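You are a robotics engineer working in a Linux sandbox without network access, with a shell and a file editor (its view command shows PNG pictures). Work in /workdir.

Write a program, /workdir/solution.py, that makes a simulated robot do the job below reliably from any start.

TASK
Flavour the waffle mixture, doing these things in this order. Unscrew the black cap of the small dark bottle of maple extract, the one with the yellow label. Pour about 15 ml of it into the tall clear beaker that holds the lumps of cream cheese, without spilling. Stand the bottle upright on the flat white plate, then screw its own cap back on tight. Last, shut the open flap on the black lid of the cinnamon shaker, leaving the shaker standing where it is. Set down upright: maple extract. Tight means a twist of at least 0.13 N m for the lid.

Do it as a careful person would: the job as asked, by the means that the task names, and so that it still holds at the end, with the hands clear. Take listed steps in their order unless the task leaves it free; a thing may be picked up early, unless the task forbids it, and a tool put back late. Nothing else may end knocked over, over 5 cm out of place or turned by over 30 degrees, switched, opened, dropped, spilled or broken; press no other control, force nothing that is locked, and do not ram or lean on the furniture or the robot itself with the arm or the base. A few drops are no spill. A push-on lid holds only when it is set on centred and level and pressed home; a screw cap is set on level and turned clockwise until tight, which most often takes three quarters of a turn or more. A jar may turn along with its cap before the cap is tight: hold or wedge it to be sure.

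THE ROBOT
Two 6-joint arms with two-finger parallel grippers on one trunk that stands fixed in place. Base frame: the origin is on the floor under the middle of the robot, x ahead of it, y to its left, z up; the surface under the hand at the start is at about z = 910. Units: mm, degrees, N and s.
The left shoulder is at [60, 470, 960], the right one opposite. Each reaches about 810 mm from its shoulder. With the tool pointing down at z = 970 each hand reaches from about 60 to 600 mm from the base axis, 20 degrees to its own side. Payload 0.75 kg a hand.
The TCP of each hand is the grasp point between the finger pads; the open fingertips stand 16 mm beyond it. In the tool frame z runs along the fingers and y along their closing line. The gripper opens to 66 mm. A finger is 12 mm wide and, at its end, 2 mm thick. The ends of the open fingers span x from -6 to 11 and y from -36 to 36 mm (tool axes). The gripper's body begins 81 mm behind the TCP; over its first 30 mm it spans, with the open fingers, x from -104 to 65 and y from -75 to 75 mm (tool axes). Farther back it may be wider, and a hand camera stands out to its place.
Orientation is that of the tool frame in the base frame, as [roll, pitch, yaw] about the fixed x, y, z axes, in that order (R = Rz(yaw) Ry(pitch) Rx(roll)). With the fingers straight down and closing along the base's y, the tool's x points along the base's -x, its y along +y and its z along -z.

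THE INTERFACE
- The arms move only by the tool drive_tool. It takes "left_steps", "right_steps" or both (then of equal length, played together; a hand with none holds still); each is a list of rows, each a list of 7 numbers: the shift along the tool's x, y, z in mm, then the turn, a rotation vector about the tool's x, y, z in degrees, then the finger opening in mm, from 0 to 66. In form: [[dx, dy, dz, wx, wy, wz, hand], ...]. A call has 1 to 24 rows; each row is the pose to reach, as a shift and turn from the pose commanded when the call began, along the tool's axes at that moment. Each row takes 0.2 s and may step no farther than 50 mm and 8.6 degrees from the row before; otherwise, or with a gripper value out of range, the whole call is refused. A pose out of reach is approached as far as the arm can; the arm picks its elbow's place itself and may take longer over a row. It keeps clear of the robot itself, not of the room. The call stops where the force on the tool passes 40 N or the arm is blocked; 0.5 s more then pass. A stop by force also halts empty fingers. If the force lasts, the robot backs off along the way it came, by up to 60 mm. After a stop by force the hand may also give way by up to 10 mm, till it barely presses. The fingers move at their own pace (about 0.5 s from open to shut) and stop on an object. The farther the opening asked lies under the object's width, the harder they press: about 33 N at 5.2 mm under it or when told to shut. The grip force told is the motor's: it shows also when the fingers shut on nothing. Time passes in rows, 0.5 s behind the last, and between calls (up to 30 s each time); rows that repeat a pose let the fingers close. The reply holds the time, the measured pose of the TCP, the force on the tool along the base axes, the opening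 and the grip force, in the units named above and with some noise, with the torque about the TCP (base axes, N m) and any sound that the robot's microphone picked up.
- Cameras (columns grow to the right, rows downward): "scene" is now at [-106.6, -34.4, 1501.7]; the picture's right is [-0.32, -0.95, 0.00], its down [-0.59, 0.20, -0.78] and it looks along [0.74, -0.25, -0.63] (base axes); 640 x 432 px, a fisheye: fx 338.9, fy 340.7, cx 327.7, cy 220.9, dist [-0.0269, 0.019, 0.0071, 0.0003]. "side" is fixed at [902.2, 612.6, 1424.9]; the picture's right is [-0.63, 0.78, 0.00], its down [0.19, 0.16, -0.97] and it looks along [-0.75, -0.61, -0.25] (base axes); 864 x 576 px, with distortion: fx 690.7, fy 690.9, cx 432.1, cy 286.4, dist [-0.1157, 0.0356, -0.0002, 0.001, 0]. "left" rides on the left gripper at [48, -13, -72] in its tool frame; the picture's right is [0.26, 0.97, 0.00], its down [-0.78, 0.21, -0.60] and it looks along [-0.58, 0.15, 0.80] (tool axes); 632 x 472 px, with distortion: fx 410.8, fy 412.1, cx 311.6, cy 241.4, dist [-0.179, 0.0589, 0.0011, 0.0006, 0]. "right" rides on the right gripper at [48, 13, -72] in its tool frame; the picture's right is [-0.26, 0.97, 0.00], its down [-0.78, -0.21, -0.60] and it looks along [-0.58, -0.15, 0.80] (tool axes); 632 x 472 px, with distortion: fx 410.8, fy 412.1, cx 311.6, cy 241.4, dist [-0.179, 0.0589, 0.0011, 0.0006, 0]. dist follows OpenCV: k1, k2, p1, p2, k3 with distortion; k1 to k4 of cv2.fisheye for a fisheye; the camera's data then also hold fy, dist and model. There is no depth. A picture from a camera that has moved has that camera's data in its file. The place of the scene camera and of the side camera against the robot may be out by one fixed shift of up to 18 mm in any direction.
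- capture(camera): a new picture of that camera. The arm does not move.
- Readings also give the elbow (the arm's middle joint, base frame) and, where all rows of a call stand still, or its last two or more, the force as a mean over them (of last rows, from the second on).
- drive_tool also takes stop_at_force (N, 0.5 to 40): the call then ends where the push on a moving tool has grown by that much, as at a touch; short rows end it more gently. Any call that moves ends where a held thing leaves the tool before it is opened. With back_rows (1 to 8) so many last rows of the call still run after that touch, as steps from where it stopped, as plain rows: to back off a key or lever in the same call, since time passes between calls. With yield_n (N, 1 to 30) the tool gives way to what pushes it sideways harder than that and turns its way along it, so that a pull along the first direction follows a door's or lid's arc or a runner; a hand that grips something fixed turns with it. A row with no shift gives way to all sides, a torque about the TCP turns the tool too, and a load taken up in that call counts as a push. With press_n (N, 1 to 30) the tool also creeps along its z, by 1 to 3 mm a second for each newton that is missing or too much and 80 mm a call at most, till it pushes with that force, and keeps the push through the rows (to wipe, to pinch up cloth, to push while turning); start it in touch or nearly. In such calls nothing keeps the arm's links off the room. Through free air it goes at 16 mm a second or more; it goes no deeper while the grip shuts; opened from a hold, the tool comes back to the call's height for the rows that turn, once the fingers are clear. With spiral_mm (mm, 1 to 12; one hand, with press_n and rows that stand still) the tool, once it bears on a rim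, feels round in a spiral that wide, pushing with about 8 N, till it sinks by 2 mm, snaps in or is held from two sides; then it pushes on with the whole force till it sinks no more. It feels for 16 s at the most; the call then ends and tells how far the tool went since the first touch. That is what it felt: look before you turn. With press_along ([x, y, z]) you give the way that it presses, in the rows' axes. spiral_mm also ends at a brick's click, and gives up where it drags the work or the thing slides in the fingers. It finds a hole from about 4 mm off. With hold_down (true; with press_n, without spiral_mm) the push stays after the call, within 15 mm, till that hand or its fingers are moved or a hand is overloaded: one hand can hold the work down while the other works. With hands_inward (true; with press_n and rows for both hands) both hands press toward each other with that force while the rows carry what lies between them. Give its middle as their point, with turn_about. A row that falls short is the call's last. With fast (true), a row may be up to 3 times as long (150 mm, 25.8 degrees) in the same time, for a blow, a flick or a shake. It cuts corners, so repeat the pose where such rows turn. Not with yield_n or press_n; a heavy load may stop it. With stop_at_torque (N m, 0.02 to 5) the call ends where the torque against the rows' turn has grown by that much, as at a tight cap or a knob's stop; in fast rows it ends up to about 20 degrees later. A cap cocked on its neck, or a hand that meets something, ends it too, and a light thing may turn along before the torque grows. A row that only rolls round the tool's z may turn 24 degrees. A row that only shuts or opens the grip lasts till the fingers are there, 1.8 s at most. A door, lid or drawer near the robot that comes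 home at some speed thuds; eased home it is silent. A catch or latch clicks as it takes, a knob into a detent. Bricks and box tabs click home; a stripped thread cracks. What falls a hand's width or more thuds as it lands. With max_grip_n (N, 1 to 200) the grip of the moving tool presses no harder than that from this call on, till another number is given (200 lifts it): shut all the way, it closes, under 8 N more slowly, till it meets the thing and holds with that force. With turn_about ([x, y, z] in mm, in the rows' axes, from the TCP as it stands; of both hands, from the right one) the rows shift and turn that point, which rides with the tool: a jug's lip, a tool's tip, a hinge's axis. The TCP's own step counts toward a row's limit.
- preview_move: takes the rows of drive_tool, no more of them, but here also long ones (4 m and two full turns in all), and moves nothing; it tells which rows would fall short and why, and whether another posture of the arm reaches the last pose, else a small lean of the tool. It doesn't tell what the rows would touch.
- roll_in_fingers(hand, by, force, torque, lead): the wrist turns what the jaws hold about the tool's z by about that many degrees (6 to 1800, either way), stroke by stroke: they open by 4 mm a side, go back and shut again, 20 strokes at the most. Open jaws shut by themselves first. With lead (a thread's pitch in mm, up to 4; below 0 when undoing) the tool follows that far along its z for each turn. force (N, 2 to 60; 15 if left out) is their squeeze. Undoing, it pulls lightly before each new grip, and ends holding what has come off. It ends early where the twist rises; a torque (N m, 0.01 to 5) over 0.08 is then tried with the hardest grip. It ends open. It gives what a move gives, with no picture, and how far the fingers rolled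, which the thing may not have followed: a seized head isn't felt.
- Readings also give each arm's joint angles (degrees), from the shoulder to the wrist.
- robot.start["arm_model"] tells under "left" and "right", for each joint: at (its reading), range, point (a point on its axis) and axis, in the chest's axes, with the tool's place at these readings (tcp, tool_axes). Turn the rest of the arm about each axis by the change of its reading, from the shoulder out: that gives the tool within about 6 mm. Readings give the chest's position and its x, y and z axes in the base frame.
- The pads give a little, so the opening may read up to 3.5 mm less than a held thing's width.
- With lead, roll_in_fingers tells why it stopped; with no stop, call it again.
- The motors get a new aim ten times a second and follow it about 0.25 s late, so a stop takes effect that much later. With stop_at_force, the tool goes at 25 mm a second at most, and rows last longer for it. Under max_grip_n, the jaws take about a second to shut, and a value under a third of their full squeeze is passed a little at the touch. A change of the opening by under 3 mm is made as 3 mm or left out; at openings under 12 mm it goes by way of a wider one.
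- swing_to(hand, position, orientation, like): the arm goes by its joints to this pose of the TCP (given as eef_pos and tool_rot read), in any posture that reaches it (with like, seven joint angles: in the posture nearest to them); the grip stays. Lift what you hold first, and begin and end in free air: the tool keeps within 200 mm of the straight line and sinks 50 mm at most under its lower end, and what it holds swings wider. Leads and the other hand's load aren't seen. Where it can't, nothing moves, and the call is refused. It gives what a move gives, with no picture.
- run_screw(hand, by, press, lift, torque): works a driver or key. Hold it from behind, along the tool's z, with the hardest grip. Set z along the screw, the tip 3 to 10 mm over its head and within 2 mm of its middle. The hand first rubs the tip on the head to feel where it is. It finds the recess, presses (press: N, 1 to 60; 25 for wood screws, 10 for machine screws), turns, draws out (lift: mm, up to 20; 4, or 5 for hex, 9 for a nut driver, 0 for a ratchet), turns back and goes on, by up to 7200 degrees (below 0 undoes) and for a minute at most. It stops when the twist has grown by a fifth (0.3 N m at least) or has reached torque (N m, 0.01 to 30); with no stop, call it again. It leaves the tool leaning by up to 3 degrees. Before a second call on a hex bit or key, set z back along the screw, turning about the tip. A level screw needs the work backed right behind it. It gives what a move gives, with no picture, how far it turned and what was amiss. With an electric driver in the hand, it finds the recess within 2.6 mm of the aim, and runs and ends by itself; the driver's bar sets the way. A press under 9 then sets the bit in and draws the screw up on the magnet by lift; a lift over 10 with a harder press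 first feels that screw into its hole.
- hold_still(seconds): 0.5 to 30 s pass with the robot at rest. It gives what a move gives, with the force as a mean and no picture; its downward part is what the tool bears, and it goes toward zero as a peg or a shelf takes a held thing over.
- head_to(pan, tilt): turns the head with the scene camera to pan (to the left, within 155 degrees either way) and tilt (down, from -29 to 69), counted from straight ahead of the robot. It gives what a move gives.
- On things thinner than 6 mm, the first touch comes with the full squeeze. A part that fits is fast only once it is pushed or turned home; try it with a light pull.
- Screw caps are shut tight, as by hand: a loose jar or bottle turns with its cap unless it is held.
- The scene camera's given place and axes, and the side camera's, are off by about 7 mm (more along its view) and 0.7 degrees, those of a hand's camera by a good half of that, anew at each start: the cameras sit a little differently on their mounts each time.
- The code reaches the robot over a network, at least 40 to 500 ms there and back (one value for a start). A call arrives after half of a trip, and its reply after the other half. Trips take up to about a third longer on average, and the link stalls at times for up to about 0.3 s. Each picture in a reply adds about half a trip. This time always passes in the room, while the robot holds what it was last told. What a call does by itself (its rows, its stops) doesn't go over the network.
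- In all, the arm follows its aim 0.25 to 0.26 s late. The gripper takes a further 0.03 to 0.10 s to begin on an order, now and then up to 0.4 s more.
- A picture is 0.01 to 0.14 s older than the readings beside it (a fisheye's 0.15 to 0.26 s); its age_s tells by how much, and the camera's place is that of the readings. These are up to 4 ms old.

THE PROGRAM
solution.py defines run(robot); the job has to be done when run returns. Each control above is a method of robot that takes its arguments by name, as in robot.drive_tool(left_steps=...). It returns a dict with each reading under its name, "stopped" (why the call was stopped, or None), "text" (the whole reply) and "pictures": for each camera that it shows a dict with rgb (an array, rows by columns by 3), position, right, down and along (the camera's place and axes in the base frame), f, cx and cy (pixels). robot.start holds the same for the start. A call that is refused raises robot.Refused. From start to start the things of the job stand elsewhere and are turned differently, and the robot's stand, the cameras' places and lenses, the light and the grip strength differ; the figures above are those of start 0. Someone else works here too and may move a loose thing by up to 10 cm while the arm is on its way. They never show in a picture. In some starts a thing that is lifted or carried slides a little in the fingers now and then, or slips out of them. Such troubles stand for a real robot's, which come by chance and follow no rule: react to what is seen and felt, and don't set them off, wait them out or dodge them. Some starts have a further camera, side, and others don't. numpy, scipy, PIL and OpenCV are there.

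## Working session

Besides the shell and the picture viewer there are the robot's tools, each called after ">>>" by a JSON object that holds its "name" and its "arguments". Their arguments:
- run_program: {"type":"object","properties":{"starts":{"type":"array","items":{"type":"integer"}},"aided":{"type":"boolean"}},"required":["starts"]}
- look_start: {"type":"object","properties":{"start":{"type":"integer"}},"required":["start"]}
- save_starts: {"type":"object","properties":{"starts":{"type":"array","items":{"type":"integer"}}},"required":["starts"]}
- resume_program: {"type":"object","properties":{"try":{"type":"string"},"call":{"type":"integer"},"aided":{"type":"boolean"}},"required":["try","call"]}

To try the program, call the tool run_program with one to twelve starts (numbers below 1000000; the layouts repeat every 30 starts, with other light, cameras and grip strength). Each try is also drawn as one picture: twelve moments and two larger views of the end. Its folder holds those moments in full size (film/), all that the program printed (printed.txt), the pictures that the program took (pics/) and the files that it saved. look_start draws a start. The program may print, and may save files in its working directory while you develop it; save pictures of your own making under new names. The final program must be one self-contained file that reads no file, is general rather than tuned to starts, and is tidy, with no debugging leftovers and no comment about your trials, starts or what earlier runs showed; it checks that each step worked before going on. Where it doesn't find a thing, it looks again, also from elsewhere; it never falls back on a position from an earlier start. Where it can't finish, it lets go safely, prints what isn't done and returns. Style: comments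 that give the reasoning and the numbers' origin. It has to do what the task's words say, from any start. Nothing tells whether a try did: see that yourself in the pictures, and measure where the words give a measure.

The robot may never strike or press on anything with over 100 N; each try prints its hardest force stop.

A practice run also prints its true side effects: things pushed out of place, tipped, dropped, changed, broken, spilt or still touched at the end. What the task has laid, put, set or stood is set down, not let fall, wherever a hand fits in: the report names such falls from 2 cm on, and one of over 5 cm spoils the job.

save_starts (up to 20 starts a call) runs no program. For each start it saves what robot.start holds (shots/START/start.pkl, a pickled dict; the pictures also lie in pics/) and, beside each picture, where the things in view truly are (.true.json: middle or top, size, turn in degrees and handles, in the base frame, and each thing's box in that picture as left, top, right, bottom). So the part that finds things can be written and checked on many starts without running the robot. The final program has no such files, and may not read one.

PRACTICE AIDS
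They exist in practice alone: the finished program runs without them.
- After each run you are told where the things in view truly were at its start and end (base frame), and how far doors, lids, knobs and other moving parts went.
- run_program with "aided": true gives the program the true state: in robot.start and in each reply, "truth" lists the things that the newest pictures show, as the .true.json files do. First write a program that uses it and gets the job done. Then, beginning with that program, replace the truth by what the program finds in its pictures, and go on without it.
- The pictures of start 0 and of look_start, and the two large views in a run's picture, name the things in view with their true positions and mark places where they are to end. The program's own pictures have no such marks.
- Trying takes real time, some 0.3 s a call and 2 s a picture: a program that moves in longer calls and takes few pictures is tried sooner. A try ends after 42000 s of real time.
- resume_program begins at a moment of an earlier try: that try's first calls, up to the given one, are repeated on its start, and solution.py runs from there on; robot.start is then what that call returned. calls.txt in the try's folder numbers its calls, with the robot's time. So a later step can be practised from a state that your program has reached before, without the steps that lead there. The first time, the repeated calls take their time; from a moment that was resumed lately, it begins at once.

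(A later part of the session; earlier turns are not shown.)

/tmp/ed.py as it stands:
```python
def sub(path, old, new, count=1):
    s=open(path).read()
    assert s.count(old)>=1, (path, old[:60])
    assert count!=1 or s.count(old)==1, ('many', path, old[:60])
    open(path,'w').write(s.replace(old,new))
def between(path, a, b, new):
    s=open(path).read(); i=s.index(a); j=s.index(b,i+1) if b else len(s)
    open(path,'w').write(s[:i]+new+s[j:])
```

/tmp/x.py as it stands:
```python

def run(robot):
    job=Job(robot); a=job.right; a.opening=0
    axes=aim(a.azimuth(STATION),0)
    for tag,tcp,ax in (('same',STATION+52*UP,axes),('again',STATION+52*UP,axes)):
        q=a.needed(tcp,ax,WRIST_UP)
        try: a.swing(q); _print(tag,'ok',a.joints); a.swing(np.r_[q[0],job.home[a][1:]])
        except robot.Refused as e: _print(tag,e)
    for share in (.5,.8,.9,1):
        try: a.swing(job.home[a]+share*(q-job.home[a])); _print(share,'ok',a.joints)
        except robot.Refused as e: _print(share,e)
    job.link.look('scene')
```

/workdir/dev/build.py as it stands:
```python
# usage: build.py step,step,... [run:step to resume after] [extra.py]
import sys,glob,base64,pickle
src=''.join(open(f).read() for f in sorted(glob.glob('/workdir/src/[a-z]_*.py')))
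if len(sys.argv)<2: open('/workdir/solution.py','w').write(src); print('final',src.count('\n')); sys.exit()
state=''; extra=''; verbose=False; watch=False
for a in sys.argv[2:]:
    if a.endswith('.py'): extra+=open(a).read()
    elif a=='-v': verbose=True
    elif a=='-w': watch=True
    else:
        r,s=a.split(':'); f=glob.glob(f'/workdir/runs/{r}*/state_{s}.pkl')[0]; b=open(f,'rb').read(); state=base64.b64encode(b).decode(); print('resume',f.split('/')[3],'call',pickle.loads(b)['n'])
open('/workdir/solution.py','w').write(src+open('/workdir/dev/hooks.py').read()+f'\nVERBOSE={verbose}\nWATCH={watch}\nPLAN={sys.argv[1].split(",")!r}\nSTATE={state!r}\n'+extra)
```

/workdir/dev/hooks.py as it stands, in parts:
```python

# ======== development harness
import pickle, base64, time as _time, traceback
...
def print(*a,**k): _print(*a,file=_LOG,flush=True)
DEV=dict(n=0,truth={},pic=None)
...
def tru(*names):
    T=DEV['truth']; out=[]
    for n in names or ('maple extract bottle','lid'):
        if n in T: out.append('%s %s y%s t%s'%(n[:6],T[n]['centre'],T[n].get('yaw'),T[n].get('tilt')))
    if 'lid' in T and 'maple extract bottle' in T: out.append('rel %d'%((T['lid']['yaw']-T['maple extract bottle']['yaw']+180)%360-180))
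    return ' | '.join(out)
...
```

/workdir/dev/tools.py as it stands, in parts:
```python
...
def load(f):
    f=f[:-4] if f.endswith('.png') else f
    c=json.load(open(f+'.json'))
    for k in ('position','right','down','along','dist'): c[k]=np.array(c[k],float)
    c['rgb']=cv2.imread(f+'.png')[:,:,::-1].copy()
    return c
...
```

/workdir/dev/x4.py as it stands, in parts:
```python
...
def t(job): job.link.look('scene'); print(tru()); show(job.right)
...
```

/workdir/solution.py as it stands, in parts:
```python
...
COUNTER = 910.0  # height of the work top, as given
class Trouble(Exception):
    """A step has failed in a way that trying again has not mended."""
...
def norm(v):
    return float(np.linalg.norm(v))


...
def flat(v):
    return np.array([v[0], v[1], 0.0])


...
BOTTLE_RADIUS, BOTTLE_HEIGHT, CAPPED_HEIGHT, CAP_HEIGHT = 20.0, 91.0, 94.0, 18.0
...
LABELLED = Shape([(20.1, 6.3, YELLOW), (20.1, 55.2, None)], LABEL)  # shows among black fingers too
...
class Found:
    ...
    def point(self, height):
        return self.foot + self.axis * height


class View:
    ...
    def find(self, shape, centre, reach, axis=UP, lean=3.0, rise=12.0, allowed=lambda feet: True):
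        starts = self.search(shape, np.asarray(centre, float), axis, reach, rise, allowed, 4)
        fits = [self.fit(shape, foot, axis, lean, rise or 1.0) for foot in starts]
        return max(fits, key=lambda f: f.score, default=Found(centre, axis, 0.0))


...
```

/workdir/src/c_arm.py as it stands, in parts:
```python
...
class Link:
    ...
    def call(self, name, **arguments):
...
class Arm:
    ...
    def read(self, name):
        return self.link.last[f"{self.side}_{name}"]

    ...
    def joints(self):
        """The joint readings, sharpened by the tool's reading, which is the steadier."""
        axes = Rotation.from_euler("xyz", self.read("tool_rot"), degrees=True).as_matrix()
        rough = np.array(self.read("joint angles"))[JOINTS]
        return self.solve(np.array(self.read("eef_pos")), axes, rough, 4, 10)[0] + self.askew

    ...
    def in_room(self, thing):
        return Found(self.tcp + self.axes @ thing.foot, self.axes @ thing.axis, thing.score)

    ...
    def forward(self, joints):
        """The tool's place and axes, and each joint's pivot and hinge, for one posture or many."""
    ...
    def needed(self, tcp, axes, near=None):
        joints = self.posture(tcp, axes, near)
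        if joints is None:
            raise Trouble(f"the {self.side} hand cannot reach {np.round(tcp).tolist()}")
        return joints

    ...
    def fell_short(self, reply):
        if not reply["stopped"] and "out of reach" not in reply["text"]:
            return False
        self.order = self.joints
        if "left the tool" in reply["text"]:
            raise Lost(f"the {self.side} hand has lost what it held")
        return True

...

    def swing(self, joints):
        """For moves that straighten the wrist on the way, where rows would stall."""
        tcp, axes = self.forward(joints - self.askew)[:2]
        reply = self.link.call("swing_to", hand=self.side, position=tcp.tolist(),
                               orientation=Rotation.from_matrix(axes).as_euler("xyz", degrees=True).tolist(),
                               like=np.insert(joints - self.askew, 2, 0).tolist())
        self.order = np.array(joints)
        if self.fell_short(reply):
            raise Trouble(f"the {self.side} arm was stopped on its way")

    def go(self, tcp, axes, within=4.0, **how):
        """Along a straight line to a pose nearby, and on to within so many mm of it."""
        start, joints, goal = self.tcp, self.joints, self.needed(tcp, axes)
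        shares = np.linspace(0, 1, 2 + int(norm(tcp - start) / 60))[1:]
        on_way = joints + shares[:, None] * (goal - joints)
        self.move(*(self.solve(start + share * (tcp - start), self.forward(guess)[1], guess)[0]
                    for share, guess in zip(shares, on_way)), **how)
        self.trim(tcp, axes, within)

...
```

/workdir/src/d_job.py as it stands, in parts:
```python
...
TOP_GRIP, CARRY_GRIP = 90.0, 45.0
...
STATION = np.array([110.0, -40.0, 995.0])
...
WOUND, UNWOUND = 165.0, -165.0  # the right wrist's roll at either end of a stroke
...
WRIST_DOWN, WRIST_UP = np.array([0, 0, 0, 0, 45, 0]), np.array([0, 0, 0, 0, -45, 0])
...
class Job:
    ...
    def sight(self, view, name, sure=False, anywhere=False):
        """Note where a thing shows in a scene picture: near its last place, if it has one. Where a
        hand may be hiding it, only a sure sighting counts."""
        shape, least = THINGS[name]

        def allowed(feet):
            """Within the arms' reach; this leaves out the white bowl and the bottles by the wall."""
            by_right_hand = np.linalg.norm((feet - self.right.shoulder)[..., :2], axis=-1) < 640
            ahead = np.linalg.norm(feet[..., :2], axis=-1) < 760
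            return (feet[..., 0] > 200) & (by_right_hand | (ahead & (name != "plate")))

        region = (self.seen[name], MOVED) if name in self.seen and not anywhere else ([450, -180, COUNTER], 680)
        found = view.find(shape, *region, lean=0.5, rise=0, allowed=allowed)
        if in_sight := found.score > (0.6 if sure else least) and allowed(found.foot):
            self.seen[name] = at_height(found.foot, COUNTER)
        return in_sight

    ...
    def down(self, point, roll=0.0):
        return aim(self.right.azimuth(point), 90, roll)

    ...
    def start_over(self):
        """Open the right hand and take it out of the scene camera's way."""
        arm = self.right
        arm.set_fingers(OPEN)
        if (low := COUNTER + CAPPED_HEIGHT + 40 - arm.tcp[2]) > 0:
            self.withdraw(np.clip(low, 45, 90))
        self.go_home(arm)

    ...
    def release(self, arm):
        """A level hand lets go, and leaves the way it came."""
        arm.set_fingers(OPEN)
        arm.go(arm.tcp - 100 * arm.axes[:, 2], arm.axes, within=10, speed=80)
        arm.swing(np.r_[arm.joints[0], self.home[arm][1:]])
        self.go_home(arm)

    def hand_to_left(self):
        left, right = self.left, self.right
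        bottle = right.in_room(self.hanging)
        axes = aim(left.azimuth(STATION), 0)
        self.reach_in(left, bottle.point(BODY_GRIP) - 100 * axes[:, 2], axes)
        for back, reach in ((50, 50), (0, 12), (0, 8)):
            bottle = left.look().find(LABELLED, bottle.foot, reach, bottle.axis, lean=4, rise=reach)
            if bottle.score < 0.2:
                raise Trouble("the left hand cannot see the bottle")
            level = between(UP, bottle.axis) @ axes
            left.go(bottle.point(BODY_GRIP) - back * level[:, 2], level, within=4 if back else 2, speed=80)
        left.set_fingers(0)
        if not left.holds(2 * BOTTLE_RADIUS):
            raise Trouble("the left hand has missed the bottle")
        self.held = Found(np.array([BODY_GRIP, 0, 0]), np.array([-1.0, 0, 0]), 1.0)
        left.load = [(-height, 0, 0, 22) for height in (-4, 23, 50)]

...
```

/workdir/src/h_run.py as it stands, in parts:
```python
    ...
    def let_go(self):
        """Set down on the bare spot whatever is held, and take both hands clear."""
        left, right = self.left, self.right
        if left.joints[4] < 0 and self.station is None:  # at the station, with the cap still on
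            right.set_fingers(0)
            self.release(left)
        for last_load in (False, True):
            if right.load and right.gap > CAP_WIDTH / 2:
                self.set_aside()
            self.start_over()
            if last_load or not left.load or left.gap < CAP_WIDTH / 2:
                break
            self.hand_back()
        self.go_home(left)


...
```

```bash
cd /workdir; python3 - <<'E'
import pickle,numpy as np
C,F=pickle.load(open('/workdir/runs/052_start66/log.pkl','rb')); print(C[-1][2]['right_joint angles'])
print(pickle.load(open('/workdir/runs/052_start67/state_fetch_bottle.pkl','rb'))['arms']['right']['askew'])
E
sed -i 's/job=Job(robot); a=job.right; a.opening=0/job=thaw(robot,pickle.loads(base64.b64decode(STATE))); a=job.right; a.opening=0; a.askew=np.zeros(6); a.askew=np.array([0,0,0,-.5,109.3,0])-a.joints*[0,0,0,1,1,0]; a.order=a.joints; _print(a.askew)/' /tmp/x.py; python3 dev/build.py t 052_start67:fetch_bottle /tmp/x.py
```

```text
[84.4, -19.7, 0.0, 90.4, -2.3, 107.6, 1.0]
[ 0.          0.          0.         -1.39948623  2.51678313  0.        ]
resume 052_start67 call 35
```

>>> {"name": "resume_program", "arguments": {"try": "052_start66", "call": 36, "aided": true}}

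```text
start 66: the program ran to its end; ended at 83 s after 7 calls; force stops 0; side effects: extract is still touched; picture: runs/054_start66/film.png
truly, at the start (base frame, mm): maple extract bottle middle [355.0, -183.0, 955.0], turned -11.0 degrees; mixing beaker middle [326.0, 47.0, 1005.0], turned -166.0 degrees; side plate middle [390.0, -313.0, 920.0], turned 90.0 degrees; cinnamon shaker flap middle [379.0, 180.0, 1055.0], turned to 88.0 degrees (shut 0.0, open 110.0); tongs middle [514.0, -431.0, 925.0], turned -90.0 degrees; cinnamon shaker cap middle [380.0, 180.0, 1029.0], turned -90.0 degrees; lid middle [355.0, -183.0, 995.0], turned -11.0 degrees; cereal bowl middle [564.0, 377.0, 962.0], turned -90.0 degrees; cinnamon shaker middle [380.0, 180.0, 972.0], turned -90.0 degrees; stick blender middle [575.0, -341.0, 940.0], turned -90.0 degrees; blender button middle [575.0, -232.0, 969.0], slid to -0.0 (shut 0.0, open 3.0)
truly, at the end (base frame, mm): maple extract bottle middle [119.0, -37.0, 1039.0], turned 78.0 degrees; mixing beaker middle [326.0, 47.0, 1005.0], turned -166.0 degrees; side plate middle [390.0, -313.0, 920.0], turned 90.0 degrees; cinnamon shaker flap middle [379.0, 180.0, 1055.0], turned to 88.0 degrees (shut 0.0, open 110.0); lid middle [118.0, -36.0, 1079.0], turned 78.0 degrees; cream cheese slice middle [323.0, 61.0, 971.0]; cream cheese lump middle [330.0, 48.0, 939.0]; cinnamon shaker cap middle [380.0, 180.0, 1029.0], turned -90.0 degrees; cereal bowl middle [564.0, 377.0, 962.0], turned -90.0 degrees; cinnamon shaker middle [380.0, 180.0, 972.0], turned -90.0 degrees; sweetener bottle cap middle [518.0, -15.0, 917.0], turned -90.0 degrees
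truly, parts that move: cinnamon shaker flap turns from 0 (shut) to 110 (open) degrees: 88 at the start, 88 to 88 on the way, 88 at the end; blender button slides from 0 (shut) to 3 (open) mm: -0 at the start, -0 to -0 on the way, -0 at the end; left gadget drawer slides from 0 (shut) to 360 (open) mm: 0 at the start, 0 to 0 on the way, 0 at the end; cutlery drawer slides from 0 (shut) to 360 (open) mm: 0 at the start, 0 to 0 on the way, 0 at the end
[0.  0.  0.  1.9 1.7 0. ]
same it found no way there; nothing moved
again it found no way there; nothing moved
0.5 ok [ 41.8 -12.7 116.6   0.3  31.8  -0.5]
0.8 ok [ 66.5  -8.8 132.4   0.3 -14.9  -0.4]
0.9 ok [ 75.   -7.6 137.4   0.6 -29.8  -0.4]
1 ok [ 83.1  -6.1 142.6  -0.4 -45.8   0.1]
```

```bash
cd /workdir; cat > /tmp/e4.py <<'E'
exec(open('/tmp/ed.py').read())
between('src/c_arm.py','    def swing(self','    def go(self','''    def swing(self, joints, splits=2):
        """For moves that straighten the wrist on the way, where rows would stall. A swing for
        which the robot finds no way is made in halves."""
        tcp, axes = self.forward(joints - self.askew)[:2]
        try:
            reply = self.link.call("swing_to", hand=self.side, position=tcp.tolist(),
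                                   orientation=Rotation.from_matrix(axes).as_euler("xyz", degrees=True).tolist(),
                                   like=np.insert(joints - self.askew, 2, 0).tolist())
        except self.link.robot.Refused:
            if not splits:
                raise
            self.swing((self.joints + joints) / 2, splits - 1)
            return self.swing(joints, splits - 1)
        self.order = np.array(joints)
        if self.fell_short(reply):
            raise Trouble(f"the {self.side} arm was stopped on its way")

''')
sub('src/d_job.py','''        found = view.find(shape, *region, lean=0.5, rise=0, allowed=allowed)
''','''        found = view.find(shape, *region, lean=0.5, rise=0, allowed=allowed)
        if name == "bottle" and found.score < least and not sure:  # before something black, only its label shows
            found, least = view.find(LABELLED, *region, lean=0.5, rise=0, allowed=allowed), 0.66
''')
sub('src/d_job.py','''        if (low := COUNTER + CAPPED_HEIGHT + 40 - arm.tcp[2]) > 0:
''','''        floor = STATION[2] if norm(flat(arm.tcp - STATION)) < 60 else COUNTER
        if (low := floor + CAPPED_HEIGHT + 40 - arm.tcp[2]) > 0:
''')
sub('src/d_job.py','''        bottle = right.in_room(self.hanging)
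        if right.joints[4] < 0:''','''        bottle = right.in_room(self.hanging)
        self.station = {left: left.joints,
                        right: right.needed(bottle.point(TOP_GRIP), self.down(STATION, UNWOUND), WRIST_DOWN)}
        if right.joints[4] < 0:''')
between('src/h_run.py','        if left.joints[4] < 0','        for last_load','''        if left.joints[4] < 0 and not left.load:
            self.release(left)
''')
E
python3 /tmp/e4.py; cat src/h_run.py | head -22; cat > dev/x9.py <<'E'

# the real run(), with a Trouble injected at a place that depends on the start
import os
_print(os.getcwd())
def _inject(cls,name,nth,after=False):
    f=getattr(cls,name); n=[0]
    def g(self,*a,**k):
        n[0]+=1
        if n[0]==nth and not after: print('INJECT',name,DEV['n']); raise Trouble('injected before '+name)
        r=f(self,*a,**k)
        if n[0]==nth: print('INJECT',name,DEV['n']); raise Trouble('injected after '+name)
        return r
    setattr(cls,name,g)
def run(robot):
    x=round([t for t in robot.start['truth'] if t['name']=='maple extract bottle'][0]['centre'][0])
    _inject(Job,*{349:('reach_in',1,True),355:('centre_on',1,True),374:('park_cap',1),419:('tip',2),296:('look_at_plate',1),299:('find_mouth',1,True)}[x])
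    FINAL(robot); print(tru())
E
sed -i 's/^# ======== development harness/# ======== development harness\nFINAL=run/' dev/hooks.py; python3 dev/build.py t dev/x4.py dev/x9.py; python3 -c "import ast;ast.parse(open('solution.py').read())"
```

```text
    # ---- giving up

    def let_go(self):
        """Set down on the bare spot whatever is held, and take both hands clear."""
        left, right = self.left, self.right
        if left.joints[4] < 0 and not left.load:
            self.release(left)
        for last_load in (False, True):
            if right.load and right.gap > CAP_WIDTH / 2:
                self.set_aside()
            self.start_over()
            if last_load or not left.load or left.gap < CAP_WIDTH / 2:
                break
            self.hand_back()
        self.go_home(left)


def run(robot):
    job = Job(robot)
    steps = [("unscrew the cap", job.open_bottle), ("pour 15 ml into the beaker", job.pour),
             ("stand the bottle on the plate", job.stand_on_plate), ("screw the cap on tight", job.cap_bottle),
```

>>> {"name": "run_program", "arguments": {"starts": [65,66,67,74,64,73], "aided": true}}

```text
start 65: the program ran to its end; ended at 148 s after 86 calls; force stops 0; side effects: none; picture: runs/055_start65/film.png
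truly, at the start (base frame, mm): maple extract bottle middle [349.0, -127.0, 955.0], turned -50.0 degrees; mixing beaker middle [424.0, 46.0, 1005.0], turned -7.0 degrees; side plate middle [327.0, -289.0, 920.0], turned -146.0 degrees; cinnamon shaker flap middle [379.0, 180.0, 1055.0], turned to 88.0 degrees (shut 0.0, open 110.0); tongs middle [514.0, -431.0, 925.0], turned -90.0 degrees; cinnamon shaker cap middle [380.0, 180.0, 1029.0], turned -90.0 degrees; cereal bowl middle [564.0, 377.0, 962.0], turned -90.0 degrees; cinnamon shaker middle [380.0, 180.0, 972.0], turned -90.0 degrees; lid middle [349.0, -127.0, 995.0], turned -50.0 degrees; stick blender middle [575.0, -341.0, 940.0], turned -90.0 degrees; blender button middle [575.0, -232.0, 969.0], slid to -0.0 (shut 0.0, open 3.0)
truly, at the end (base frame, mm): maple extract bottle middle [403.0, -642.0, 955.0], turned -75.0 degrees; mixing beaker middle [424.0, 46.0, 1005.0], turned -7.0 degrees; side plate middle [327.0, -289.0, 920.0], turned -146.0 degrees; cinnamon shaker flap middle [379.0, 180.0, 1055.0], turned to 88.0 degrees (shut 0.0, open 110.0); lid middle [403.0, -642.0, 995.0], turned -75.0 degrees; tongs middle [514.0, -431.0, 925.0], turned -90.0 degrees; cinnamon shaker cap middle [380.0, 180.0, 1029.0], turned -90.0 degrees; cereal bowl middle [564.0, 377.0, 962.0], turned -90.0 degrees; cinnamon shaker middle [380.0, 180.0, 972.0], turned -90.0 degrees; stick blender middle [575.0, -341.0, 940.0], turned -90.0 degrees; blender button middle [575.0, -232.0, 969.0], slid to -0.0 (shut 0.0, open 3.0)
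truly, parts that move: cinnamon shaker flap turns from 0 (shut) to 110 (open) degrees: 88 at the start, 88 to 88 on the way, 88 at the end; blender button slides from 0 (shut) to 3 (open) mm: -0 at the start, -0 to -0 on the way, -0 at the end; left gadget drawer slides from 0 (shut) to 360 (open) mm: 0 at the start, 0 to 0 on the way, 0 at the end; cutlery drawer slides from 0 (shut) to 360 (open) mm: 0 at the start, 0 to 0 on the way, 0 at the end; right gadget drawer slides from 0 (shut) to 360 (open) mm: 0 at the start, 0 to 0 on the way, 0 at the end
/workdir/runs/055_start65

start 66: the program ran to its end; ended at 178 s after 100 calls; force stops 0; side effects: none; picture: runs/055_start66/film.png
truly, at the start (base frame, mm): maple extract bottle middle [355.0, -183.0, 955.0], turned -11.0 degrees; mixing beaker middle [326.0, 47.0, 1005.0], turned -166.0 degrees; side plate middle [390.0, -313.0, 920.0], turned 90.0 degrees; cinnamon shaker flap middle [379.0, 180.0, 1055.0], turned to 88.0 degrees (shut 0.0, open 110.0); tongs middle [514.0, -431.0, 925.0], turned -90.0 degrees; cinnamon shaker cap middle [380.0, 180.0, 1029.0], turned -90.0 degrees; lid middle [355.0, -183.0, 995.0], turned -11.0 degrees; cereal bowl middle [564.0, 377.0, 962.0], turned -90.0 degrees; cinnamon shaker middle [380.0, 180.0, 972.0], turned -90.0 degrees; stick blender middle [575.0, -341.0, 940.0], turned -90.0 degrees; blender button middle [575.0, -232.0, 969.0], slid to -0.0 (shut 0.0, open 3.0)
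truly, at the end (base frame, mm): maple extract bottle middle [409.0, -632.0, 955.0], turned 99.0 degrees; mixing beaker middle [326.0, 47.0, 1005.0], turned -166.0 degrees; side plate middle [390.0, -313.0, 920.0], turned 90.0 degrees; cinnamon shaker flap middle [379.0, 180.0, 1055.0], turned to 88.0 degrees (shut 0.0, open 110.0); lid middle [409.0, -632.0, 995.0], turned 99.0 degrees; tongs middle [514.0, -431.0, 925.0], turned -90.0 degrees; cinnamon shaker cap middle [380.0, 180.0, 1029.0], turned -90.0 degrees; cereal bowl middle [564.0, 377.0, 962.0], turned -90.0 degrees; cinnamon shaker middle [380.0, 180.0, 972.0], turned -90.0 degrees; stick blender middle [575.0, -341.0, 940.0], turned -90.0 degrees; blender button middle [575.0, -232.0, 969.0], slid to -0.0 (shut 0.0, open 3.0); paper towel middle [640.0, -638.0, 911.0], its own corners [[503.0, -568.0, 911.0], [508.0, -718.0, 911.0], [777.0, -708.0, 911.0], [772.0, -558.0, 911.0]], 100% lying open
truly, parts that move: cinnamon shaker flap turns from 0 (shut) to 110 (open) degrees: 88 at the start, 88 to 88 on the way, 88 at the end; blender button slides from 0 (shut) to 3 (open) mm: -0 at the start, -0 to -0 on the way, -0 at the end; left gadget drawer slides from 0 (shut) to 360 (open) mm: 0 at the start, 0 to 0 on the way, 0 at the end; cutlery drawer slides from 0 (shut) to 360 (open) mm: 0 at the start, 0 to 0 on the way, 0 at the end; right gadget drawer slides from 0 (shut) to 360 (open) mm: 0 at the start, 0 to 0 on the way, 0 at the end
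/workdir/runs/055_start66

start 67: the program ran to its end; ended at 212 s after 117 calls; force stops 0; side effects: none; picture: runs/055_start67/film.png
truly, at the start (base frame, mm): maple extract bottle middle [374.0, -193.0, 955.0], turned -5.0 degrees; mixing beaker middle [416.0, 36.0, 1005.0], turned 116.0 degrees; side plate middle [329.0, -374.0, 920.0], turned 100.0 degrees; cinnamon shaker flap middle [379.0, 180.0, 1055.0], turned to 88.0 degrees (shut 0.0, open 110.0); tongs middle [514.0, -431.0, 925.0], turned -90.0 degrees; cinnamon shaker cap middle [380.0, 180.0, 1029.0], turned -90.0 degrees; lid middle [374.0, -193.0, 995.0], turned -5.0 degrees; cereal bowl middle [564.0, 377.0, 962.0], turned -90.0 degrees; cinnamon shaker middle [380.0, 180.0, 972.0], turned -90.0 degrees; stick blender middle [575.0, -341.0, 940.0], turned -90.0 degrees; blender button middle [575.0, -232.0, 969.0], slid to -0.0 (shut 0.0, open 3.0)
truly, at the end (base frame, mm): maple extract bottle middle [363.0, -711.0, 955.0], turned 94.0 degrees; mixing beaker middle [416.0, 36.0, 1005.0], turned 116.0 degrees; side plate middle [329.0, -374.0, 920.0], turned 100.0 degrees; cinnamon shaker flap middle [379.0, 180.0, 1055.0], turned to 88.0 degrees (shut 0.0, open 110.0); lid middle [422.0, -627.0, 919.0], turned -5.0 degrees; tongs middle [514.0, -431.0, 925.0], turned -90.0 degrees; cinnamon shaker cap middle [380.0, 180.0, 1029.0], turned -90.0 degrees; cereal bowl middle [564.0, 377.0, 962.0], turned -90.0 degrees; cinnamon shaker middle [380.0, 180.0, 972.0], turned -90.0 degrees; stick blender middle [575.0, -341.0, 940.0], turned -90.0 degrees; blender button middle [575.0, -232.0, 969.0], slid to -0.0 (shut 0.0, open 3.0)
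truly, parts that move: cinnamon shaker flap turns from 0 (shut) to 110 (open) degrees: 88 at the start, 88 to 88 on the way, 88 at the end; blender button slides from 0 (shut) to 3 (open) mm: -0 at the start, -0 to -0 on the way, -0 at the end; left gadget drawer slides from 0 (shut) to 360 (open) mm: 0 at the start, 0 to 0 on the way, 0 at the end; cutlery drawer slides from 0 (shut) to 360 (open) mm: 0 at the start, 0 to 0 on the way, 0 at the end; right gadget drawer slides from 0 (shut) to 360 (open) mm: 0 at the start, 0 to 0 on the way, 0 at the end
/workdir/runs/055_start67

start 74: the program ran to its end; ended at 686 s after 333 calls; force stops 1, the hardest at 40 N; side effects: none; picture: runs/055_start74/film.png
truly, at the start (base frame, mm): maple extract bottle middle [419.0, -144.0, 955.0], turned -23.0 degrees; mixing beaker middle [382.0, 33.0, 1005.0], turned -138.0 degrees; side plate middle [400.0, -334.0, 920.0], turned -30.0 degrees; cinnamon shaker flap middle [429.0, 180.0, 1055.0], turned to 88.0 degrees (shut 0.0, open 110.0); cinnamon shaker cap middle [430.0, 180.0, 1029.0], turned -90.0 degrees; tongs middle [564.0, -431.0, 925.0], turned -90.0 degrees; cinnamon shaker middle [430.0, 180.0, 972.0], turned -90.0 degrees; lid middle [419.0, -144.0, 995.0], turned -23.0 degrees; cereal bowl middle [614.0, 377.0, 962.0], turned -90.0 degrees; stick blender middle [625.0, -341.0, 940.0], turned -90.0 degrees; blender button middle [625.0, -232.0, 969.0], slid to -0.0 (shut 0.0, open 3.0)
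truly, at the end (base frame, mm): maple extract bottle middle [391.0, -333.0, 962.0], turned -13.0 degrees; mixing beaker middle [382.0, 33.0, 1005.0], turned -138.0 degrees; side plate middle [400.0, -334.0, 920.0], turned -30.0 degrees; cinnamon shaker flap middle [416.0, 180.0, 1041.0], turned to -0.0 degrees (shut 0.0, open 110.0); lid middle [391.0, -333.0, 1003.0], turned 156.0 degrees; cinnamon shaker cap middle [430.0, 180.0, 1029.0], turned -90.0 degrees; tongs middle [564.0, -431.0, 925.0], turned -90.0 degrees; cinnamon shaker middle [430.0, 180.0, 972.0], turned -90.0 degrees; cereal bowl middle [614.0, 377.0, 962.0], turned -90.0 degrees; stick blender middle [625.0, -341.0, 940.0], turned -90.0 degrees; blender button middle [625.0, -232.0, 969.0], slid to -0.0 (shut 0.0, open 3.0)
truly, parts that move: cinnamon shaker flap turns from 0 (shut) to 110 (open) degrees: 88 at the start, -0 to 88 on the way, -0 at the end; blender button slides from 0 (shut) to 3 (open) mm: -0 at the start, -0 to -0 on the way, -0 at the end; left gadget drawer slides from 0 (shut) to 360 (open) mm: 0 at the start, 0 to 0 on the way, 0 at the end; right gadget drawer slides from 0 (shut) to 360 (open) mm: 0 at the start, 0 to 0 on the way, 0 at the end; cutlery drawer slides from 0 (shut) to 360 (open) mm: 0 at the start, 0 to 0 on the way, 0 at the end
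/workdir/runs/055_start74

start 64: the program ran to its end; ended at 322 s after 170 calls; force stops 0; side effects: none; picture: runs/055_start64/film.png
truly, at the start (base frame, mm): maple extract bottle middle [296.0, -269.0, 955.0], turned 83.0 degrees; mixing beaker middle [340.0, -63.0, 1005.0], turned -180.0 degrees; side plate middle [345.0, -424.0, 920.0], turned -66.0 degrees; cinnamon shaker flap middle [379.0, 130.0, 1055.0], turned to 88.0 degrees (shut 0.0, open 110.0); lid middle [296.0, -269.0, 995.0], turned 83.0 degrees; tongs middle [514.0, -481.0, 925.0], turned -90.0 degrees; cereal bowl middle [564.0, 327.0, 962.0], turned -90.0 degrees; cinnamon shaker cap middle [380.0, 130.0, 1029.0], turned -90.0 degrees; stick blender middle [575.0, -391.0, 940.0], turned -90.0 degrees; blender button middle [575.0, -282.0, 969.0], slid to -0.0 (shut 0.0, open 3.0); cinnamon shaker middle [380.0, 130.0, 972.0], turned -90.0 degrees; left gadget drawer middle [447.0, -343.0, 758.0], slid to 0.0 (shut 0.0, open 360.0)
truly, at the end (base frame, mm): maple extract bottle middle [337.0, -753.0, 955.0], turned 178.0 degrees; mixing beaker middle [340.0, -63.0, 1005.0], turned -180.0 degrees; side plate middle [345.0, -424.0, 920.0], turned -66.0 degrees; cinnamon shaker flap middle [379.0, 130.0, 1055.0], turned to 88.0 degrees (shut 0.0, open 110.0); lid middle [395.0, -660.0, 919.0], turned 87.0 degrees; tongs middle [514.0, -481.0, 925.0], turned -90.0 degrees; cereal bowl middle [564.0, 327.0, 962.0], turned -90.0 degrees; cinnamon shaker cap middle [380.0, 130.0, 1029.0], turned -90.0 degrees; stick blender middle [575.0, -391.0, 940.0], turned -90.0 degrees; blender button middle [575.0, -282.0, 969.0], slid to -0.0 (shut 0.0, open 3.0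); cinnamon shaker middle [380.0, 130.0, 972.0], turned -90.0 degrees; left gadget drawer middle [447.0, -343.0, 758.0], slid to 0.0 (shut 0.0, open 360.0)
truly, parts that move: cinnamon shaker flap turns from 0 (shut) to 110 (open) degrees: 88 at the start, 88 to 88 on the way, 88 at the end; blender button slides from 0 (shut) to 3 (open) mm: -0 at the start, -0 to -0 on the way, -0 at the end; left gadget drawer slides from 0 (shut) to 360 (open) mm: 0 at the start, 0 to 0 on the way, 0 at the end; cutlery drawer slides from 0 (shut) to 360 (open) mm: 0 at the start, 0 to 0 on the way, 0 at the end; right gadget drawer slides from 0 (shut) to 360 (open) mm: 0 at the start, 0 to 0 on the way, 0 at the end
/workdir/runs/055_start64

start 73: the program ran to its end; ended at 366 s after 226 calls; force stops 0; side effects: none; picture: runs/055_start73/film.png
truly, at the start (base frame, mm): maple extract bottle middle [299.0, -184.0, 955.0], turned 91.0 degrees; mixing beaker middle [370.0, -47.0, 1005.0], turned -70.0 degrees; side plate middle [347.0, -331.0, 920.0], turned 28.0 degrees; cinnamon shaker flap middle [379.0, 130.0, 1055.0], turned to 88.0 degrees (shut 0.0, open 110.0); tongs middle [514.0, -481.0, 925.0], turned -90.0 degrees; lid middle [299.0, -184.0, 995.0], turned 91.0 degrees; cereal bowl middle [564.0, 327.0, 962.0], turned -90.0 degrees; cinnamon shaker cap middle [380.0, 130.0, 1029.0], turned -90.0 degrees; stick blender middle [575.0, -391.0, 940.0], turned -90.0 degrees; blender button middle [575.0, -282.0, 969.0], slid to -0.0 (shut 0.0, open 3.0); cinnamon shaker middle [380.0, 130.0, 972.0], turned -90.0 degrees; left gadget drawer middle [447.0, -343.0, 758.0], slid to 0.0 (shut 0.0, open 360.0)
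truly, at the end (base frame, mm): maple extract bottle middle [347.0, -327.0, 962.0], turned -66.0 degrees; mixing beaker middle [370.0, -47.0, 1005.0], turned -70.0 degrees; side plate middle [347.0, -331.0, 920.0], turned 28.0 degrees; cinnamon shaker flap middle [379.0, 130.0, 1055.0], turned to 88.0 degrees (shut 0.0, open 110.0); lid middle [383.0, -667.0, 919.0], turned 40.0 degrees; tongs middle [514.0, -481.0, 925.0], turned -90.0 degrees; cereal bowl middle [564.0, 327.0, 962.0], turned -90.0 degrees; cinnamon shaker cap middle [380.0, 130.0, 1029.0], turned -90.0 degrees; stick blender middle [575.0, -391.0, 940.0], turned -90.0 degrees; blender button middle [575.0, -282.0, 969.0], slid to -0.0 (shut 0.0, open 3.0); cinnamon shaker middle [380.0, 130.0, 972.0], turned -90.0 degrees
truly, parts that move: cinnamon shaker flap turns from 0 (shut) to 110 (open) degrees: 88 at the start, 88 to 88 on the way, 88 at the end; blender button slides from 0 (shut) to 3 (open) mm: -0 at the start, -0 to -0 on the way, -0 at the end; left gadget drawer slides from 0 (shut) to 360 (open) mm: 0 at the start, 0 to 0 on the way, 0 at the end; cutlery drawer slides from 0 (shut) to 360 (open) mm: 0 at the start, 0 to 0 on the way, 0 at the end; right gadget drawer slides from 0 (shut) to 360 (open) mm: 0 at the start, 0 to 0 on the way, 0 at the end
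/workdir/runs/055_start73
```

```bash
cd /workdir; sed -n '/INJECT/,$p' runs/055_start74/log.txt | grep -v "fingers" | cut -c1-170 | sed 's/maple.*//' | tail -110
```

```text
INJECT tip 148
Not done: pour 15 ml into the beaker: injected before tip.
   find (161, 'right') UNCAPPED 0.51 [105.8 -30.3 985.4] d [-1.   4.5 -0.9] lean [-0.5 -0.7]
   find (168, 'right') UNCAPPED 0.51 [105.2 -30.3 983.2] d [-0.5  0.  -2.2] lean [-0.3 -1. ]
   centred UNCAPPED calls 8 moved [-3.2  3.  -9.6] miss [0.1 0.2 0.3] lean [-0.   0.2] sc 0.51
   find (177, 'right') LABELLED 0.80 [108.  -34.1 988.4] d [ 2.4 -0.6 13.9] lean [-0.2 -1.1]
   load slid -3.9 [ 2.5 -0.3 40.2] [ -0.2   1.2 -57.3] 
   handed back 177 405.4 [ 105.5  -34.1 1028.6] 
   find (180, 'right') PLATE_RIM 0.68 [ 388.  -335.2  914.3] d [-6.6  1.2  4.3] lean [ 0.1 -0.1]
   lower 191 True [ 388.  -335.5  987. ] by [  0.4   1.2 -20.6] 
   stood [ 385.9 -333.7  926.2]
   find (196, 'right') UNCAPPED 0.43 [ 384.1 -331.5  916.9] d [-1.8  2.1 -9.3] lean [ 1.1 -1.3]
   find (204, 'right') UNCAPPED 0.46 [ 390.3 -338.5  916.9] d [0.4 0.2 0.2] lean [-0.1 -0.1]
   find (209, 'right') UNCAPPED 0.45 [ 389.5 -339.   916.6] d [-0.5  0.1 -0.3] lean [ 0.1 -0. ]
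   centred UNCAPPED calls 14 moved [  5.2  -6.2 -11.6] miss [-0.9  0.7  0.1] lean [-0.1 -0.2] sc 0.45
   find (213, 'right') CAP 0.78 [ 420.6 -567.6  909.4] d [-4.  -5.1 -0.6] lean [0.5 0.1]
   find (215, 'right') CAP 0.76 [ 421.3 -566.5  911.4] d [0.6 1.1 2. ] lean [0.2 0.2]
   hang_cap 15.6
   find (222, 'right') CAP_TOP 0.69 [ 419.4 -569.6  913.1] d [-1.6 -3.4  5.8] lean [ 0.2 -0.1]
   seen_depth 19.3
   find (226, 'right') UNCAPPED 0.30 [ 390.3 -339.9  916.6] d [ 0.4 -0.7  0. ] lean [-0.  0.]
   find (227, 'right') CAP_TOP 0.23 [ 394.6 -340.8 1048.8] d [ 4.8 -1.  12.7] lean [-0.5 -0.4]
   seen_depth 19.3
   hang_cap 15.6
   mouth moved [0.3 0.8 0. ]
   lower 240 True [ 389.2 -340.6 1028.3] by [ 2.   1.  -3.6] 
   lower 256 True [ 387.3 -340.8 1028.8] by [  4.    1.3 -15.3] 
   seated depth 17.7
   mouth err [0.6 0. ]
   find (259, 'right') CAPPED 0.39 [ 390.6 -339.3  918.2] d [0.3 0.6 1.6] lean [-0.2  0.1]
   find (266, 'right') CAPPED 0.38 [ 389.6 -338.5  918.2] d [-0.1  0.   0. ] lean [ 0.1 -0. ]
   centred CAPPED calls 8 moved [-0.9  1.4 -6.2] miss [-0.2  0.6 -1.3] lean [0.4 0.2] sc 0.38
   bear 268 12 F [0.2, -0.1, 8.0] T 0.0 [ 390.2 -338.2 1005.4] q6 -165 lean [ 0.2 -0.4] 
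   bear 269 12 F [0.3, -0.2, 12.0] T 0.0 [ 390.2 -338.3 1005.3] q6 -165 lean [ 0.2 -0.4] 
   bear 270 12 F [0.1, -0.3, 10.9] T 0.01 [ 390.2 -338.4 1005.3] q6 -165 lean [ 0.2 -0.4] 
   bear 271 12 F [5.7, 2.1, 15.4] T -0.01 [ 390.1 -338.4 1005.3] q6 -165 lean [ 0.2 -0.4] 
   bear 272 12 F [-3.5, -1.7, 7.6] T 0.07 [ 390.2 -338.6 1004.9] q6 -126 lean [ 0.2 -0.5] 
   bear 273 12 F [0.5, -0.5, 12.5] T 0.09 [ 389.3 -337.6 1004.7] q6 -85 lean [ 0.  -0.4] 
   bear 274 12 F [2.0, 0.2, 12.3] T 0.13 [ 389.7 -337.3 1004.6] q6 -45 lean [ 0.2 -0.4] 
   bear 275 12 F [6.1, 3.0, 14.5] T 0.19 [ 390.4 -338.9 1004.5] q6 -6 lean [ 0.3 -0.5] 
   bear 276 12 F [-1.2, 0.2, 9.4] T 0.11 [ 390.5 -339.5 1004.6] q6 34 lean [ 0.3 -0.6] 
   bear 277 12 F [5.8, 0.0, 16.4] T 0.12 [ 390.9 -340.9 1004.6] q6 74 lean [ 0.2 -0.7] 
   bear 278 12 F [-3.2, -3.8, 5.7] T 0.12 [ 390.4 -340.6 1004.7] q6 114 lean [ 0.1 -0.7] 
   bear 279 12 F [4.7, 0.3, 15.5] T 0.1 [ 389.8 -339.7 1004.5] q6 154 lean [ 0.  -0.6] 
   bear 280 12 F [-0.2, -0.4, 11.7] T 0.19 [ 389.7 -339.4 1004.5] q6 163 lean [ 0.  -0.5] 
   find (284, 'right') CAPPED 0.44 [ 389.4 -339.8  918.3] d [-0.6 -1.   0.1] lean [0. 0.]
   find (290, 'right') CAPPED 0.44 [ 389.7 -339.8  918. ] d [ 0.3 -0.1 -0.3] lean [ 0. -0.]
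   centred CAPPED calls 7 moved [ 2.3 -1.1  1.1] miss [-1.7 -0.2 -2.1] lean [-0.7 -0.1] sc 0.44
   bear 292 32.0 F [-4.2, -2.0, 6.5] T -0.05 [ 391.8 -339.4 1005.7] q6 -165 lean [-0.8 -0. ] 
   bear 293 32.0 F [5.8, 2.0, 18.5] T 0.03 [ 391.9 -339.5 1005.5] q6 -165 lean [-0.8 -0. ] 
   bear 294 32.0 F [1.9, 0.8, 21.2] T -0.01 [ 391.8 -339.6 1005.4] q6 -165 lean [-0.8 -0. ] 
   bear 295 32.0 F [9.3, 2.0, 35.2] T 0.04 [ 391.6 -339.6 1005.4] q6 -165 lean [-0.8 -0. ] 
   bear 296 32.0 F [0.3, -1.3, 25.0] T 0.08 [ 391.3 -340.7 1004.7] q6 -126 lean [-0.9 -0.2] 
   bear 297 32.0 F [1.3, 0.5, 31.5] T 0.21 [ 390.2 -340.7 1004.1] q6 -86 lean [-1.1 -0.3] 
   bear 298 32.0 F [-0.8, 0.4, 26.5] T 0.17 [ 390.  -338.1 1003.8] q6 -46 lean [-1.1  0. ] 
   STOP 299 stopped in row 6 (right hand): the force on the tool passed its limit at 40 N (the readings are from after the stop); the commanded pose is now the measured o
   bear 299 32.0 F [1.0, -0.3, 4.4] T 0.02 [ 389.9 -339.5 1004.3] q6 -6 lean [-0.9 -0.3] 
   bear 300 32.0 F [-1.4, 0.1, 4.1] T 0.12 [ 389.  -337.6 1004.3] q6 33 lean [-1. -0.] 
   bear 301 32.0 F [-3.1, 1.2, 11.8] T 0.09 [ 388.8 -335.5 1004.1] q6 73 lean [-1.1  0.2] 
   bear 302 32.0 F [12.4, 6.4, 24.1] T 0.22 [ 389.3 -335.3 1004. ] q6 113 lean [-0.9  0.2] 
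   bear 303 32.0 F [8.1, 4.9, 27.4] T 0.23 [ 389.6 -337.6 1003.8] q6 153 lean [-0.6 -0.1] 
   find (307, 'right') CAPPED 0.53 [ 387.6 -339.7  918.2] d [-2.4  0.1  0.2] lean [-0.2  0.2]
   find (311, 'left') LID 1.00 [ 427.7  174.  1043.8] d [ 3.5 -5.8  2.8] lean [-0.4  0. ]
   find (313, 'left') LID 0.99 [ 427.9  174.5 1045.3] d [0.1 0.5 1.5] lean [-0.3 -0. ]
   lid [ 427.9  174.5 1045.3] forward 173 pitch 55 [('cinnamon shaker flap', [429.0, 180.0, 1055.0]), ('cinnamon shaker cap', [430.0, 180.0, 1029.0])]
   lower 326 True [ 402.1  182.  1079.5] by [ -2.    1.  -15.1] 
   bear 327 10 F [10.2, -7.1, 13.0] T 0.01 [ 399.8  183.  1064.1] q6 168 lean [ 26.2 -20.7] 
   bear 328 18 F [3.9, -3.0, 9.9] T -0.02 [ 399.4  183.  1063.8] q6 169 lean [ 26.3 -20.6] 
   bear 329 26 F [2.4, -1.6, 14.5] T -0.04 [ 399.   183.5 1063.4] q6 169 lean [ 26.1 -20.5] 
    > 330 heard: click
   bear 330 32 F [6.2, -4.8, 25.4] T -0.01 [ 398.3  183.8 1061.1] q6 169 lean [ 25.9 -20.3] 
```

```bash
cd /workdir; ls; ls src dev; wc -l src/*; cat src/a_head.py
```

```text
dev
m1.png
m2.png
pics
runs
shots
solution.py
src
src_bak_1845
src_bak_2230
start0
tab.py
dev:
bk.py
build.py
calls.py
common.py
e1.py
e10.py
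e11.py
e12.py
e13.py
e2.py
e3.py
e4.py
e5.py
e6.py
e7.py
e8.py
e9.py
fake.py
fit0.py
grasps.py
hooks.py
kin0.py
lh.py
lib0.py
link0.py
lowers.py
lowers2.py
mont.py
ov.py
rel.py
sc_eval.py
sc_eval2.py
sc_feat.py
sc_feat2.py
scpour.py
sum.py
t1.py
t10.py
t11.py
t12.py
t13.py
t14.py
t15.py
t16.py
t17.py
t18.py
t19.py
t2.py
t20.py
t21.py
t22.py
t23.py
t24.py
t25.py
t26.py
t27.py
t28.py
t3.py
t4.py
t5.py
t6.py
t7.py
t8.py
t9.py
tools.py
tri.py
x1.py
x2.py
x3.py
x4.py
x5.py
x6.py
x7.py
x8.py
x9.py

src:
a_head.py
b_vision.py
c_arm.py
d_job.py
e_pour.py
f_cap.py
g_flap.py
h_run.py
   74 src/a_head.py
  369 src/b_vision.py
  349 src/c_arm.py
  420 src/d_job.py
  115 src/e_pour.py
  181 src/f_cap.py
   48 src/g_flap.py
   37 src/h_run.py
 1593 total
"""Flavour the waffle mixture with maple extract.

The right hand lifts the bottle and brings it to the left one, which holds it while the cap is
unscrewed and then pours, watched by the right hand's camera. The right hand takes the open
bottle back, stands it on the plate and screws the cap on. The left hand shuts the shaker's flap.

Units are mm, degrees and newtons; places are in the robot's base frame.
"""
import itertools
import math

import cv2
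import numpy as np
from scipy.spatial.transform import Rotation

UP = np.array([0.0, 0.0, 1.0])
COUNTER = 910.0  # height of the work top, as given


class Trouble(Exception):
    """A step has failed in a way that trying again has not mended."""


class Lost(Trouble):
    """A thing has left the fingers, or is not where the hand went for it."""


# ---------------------------------------------------------------------------------- geometry

def norm(v):
    return float(np.linalg.norm(v))


def unit(v):
    v = np.asarray(v, float)
    return v / (np.linalg.norm(v, axis=-1, keepdims=True) + 1e-12)


def flat(v):
    return np.array([v[0], v[1], 0.0])


def at_height(p, z):
    return np.array([p[0], p[1], z], float)


def heading(azimuth):
    return np.array([math.cos(math.radians(azimuth)), math.sin(math.radians(azimuth)), 0.0])


def bearing(v):
    return math.degrees(math.atan2(v[1], v[0]))


def matrix(rotation_vector):
    return Rotation.from_rotvec(rotation_vector, degrees=True).as_matrix()


def vector(rotation_matrix):
    return Rotation.from_matrix(rotation_matrix).as_rotvec(degrees=True)


def between(a, b):
    """The shortest rotation that takes direction a to direction b."""
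    return Rotation.align_vectors([b], [a])[0].as_matrix()


def aim(azimuth, pitch, roll=0.0):
    """Tool axes with the fingers toward azimuth, pitch under the horizon; at roll 0 they close
    level and the camera is underneath."""
    z = heading(azimuth) * math.cos(math.radians(pitch)) - UP * math.sin(math.radians(pitch))
    y = heading(azimuth + 90)
    return np.column_stack([np.cross(y, z), y, z]) @ matrix(UP * roll)
```

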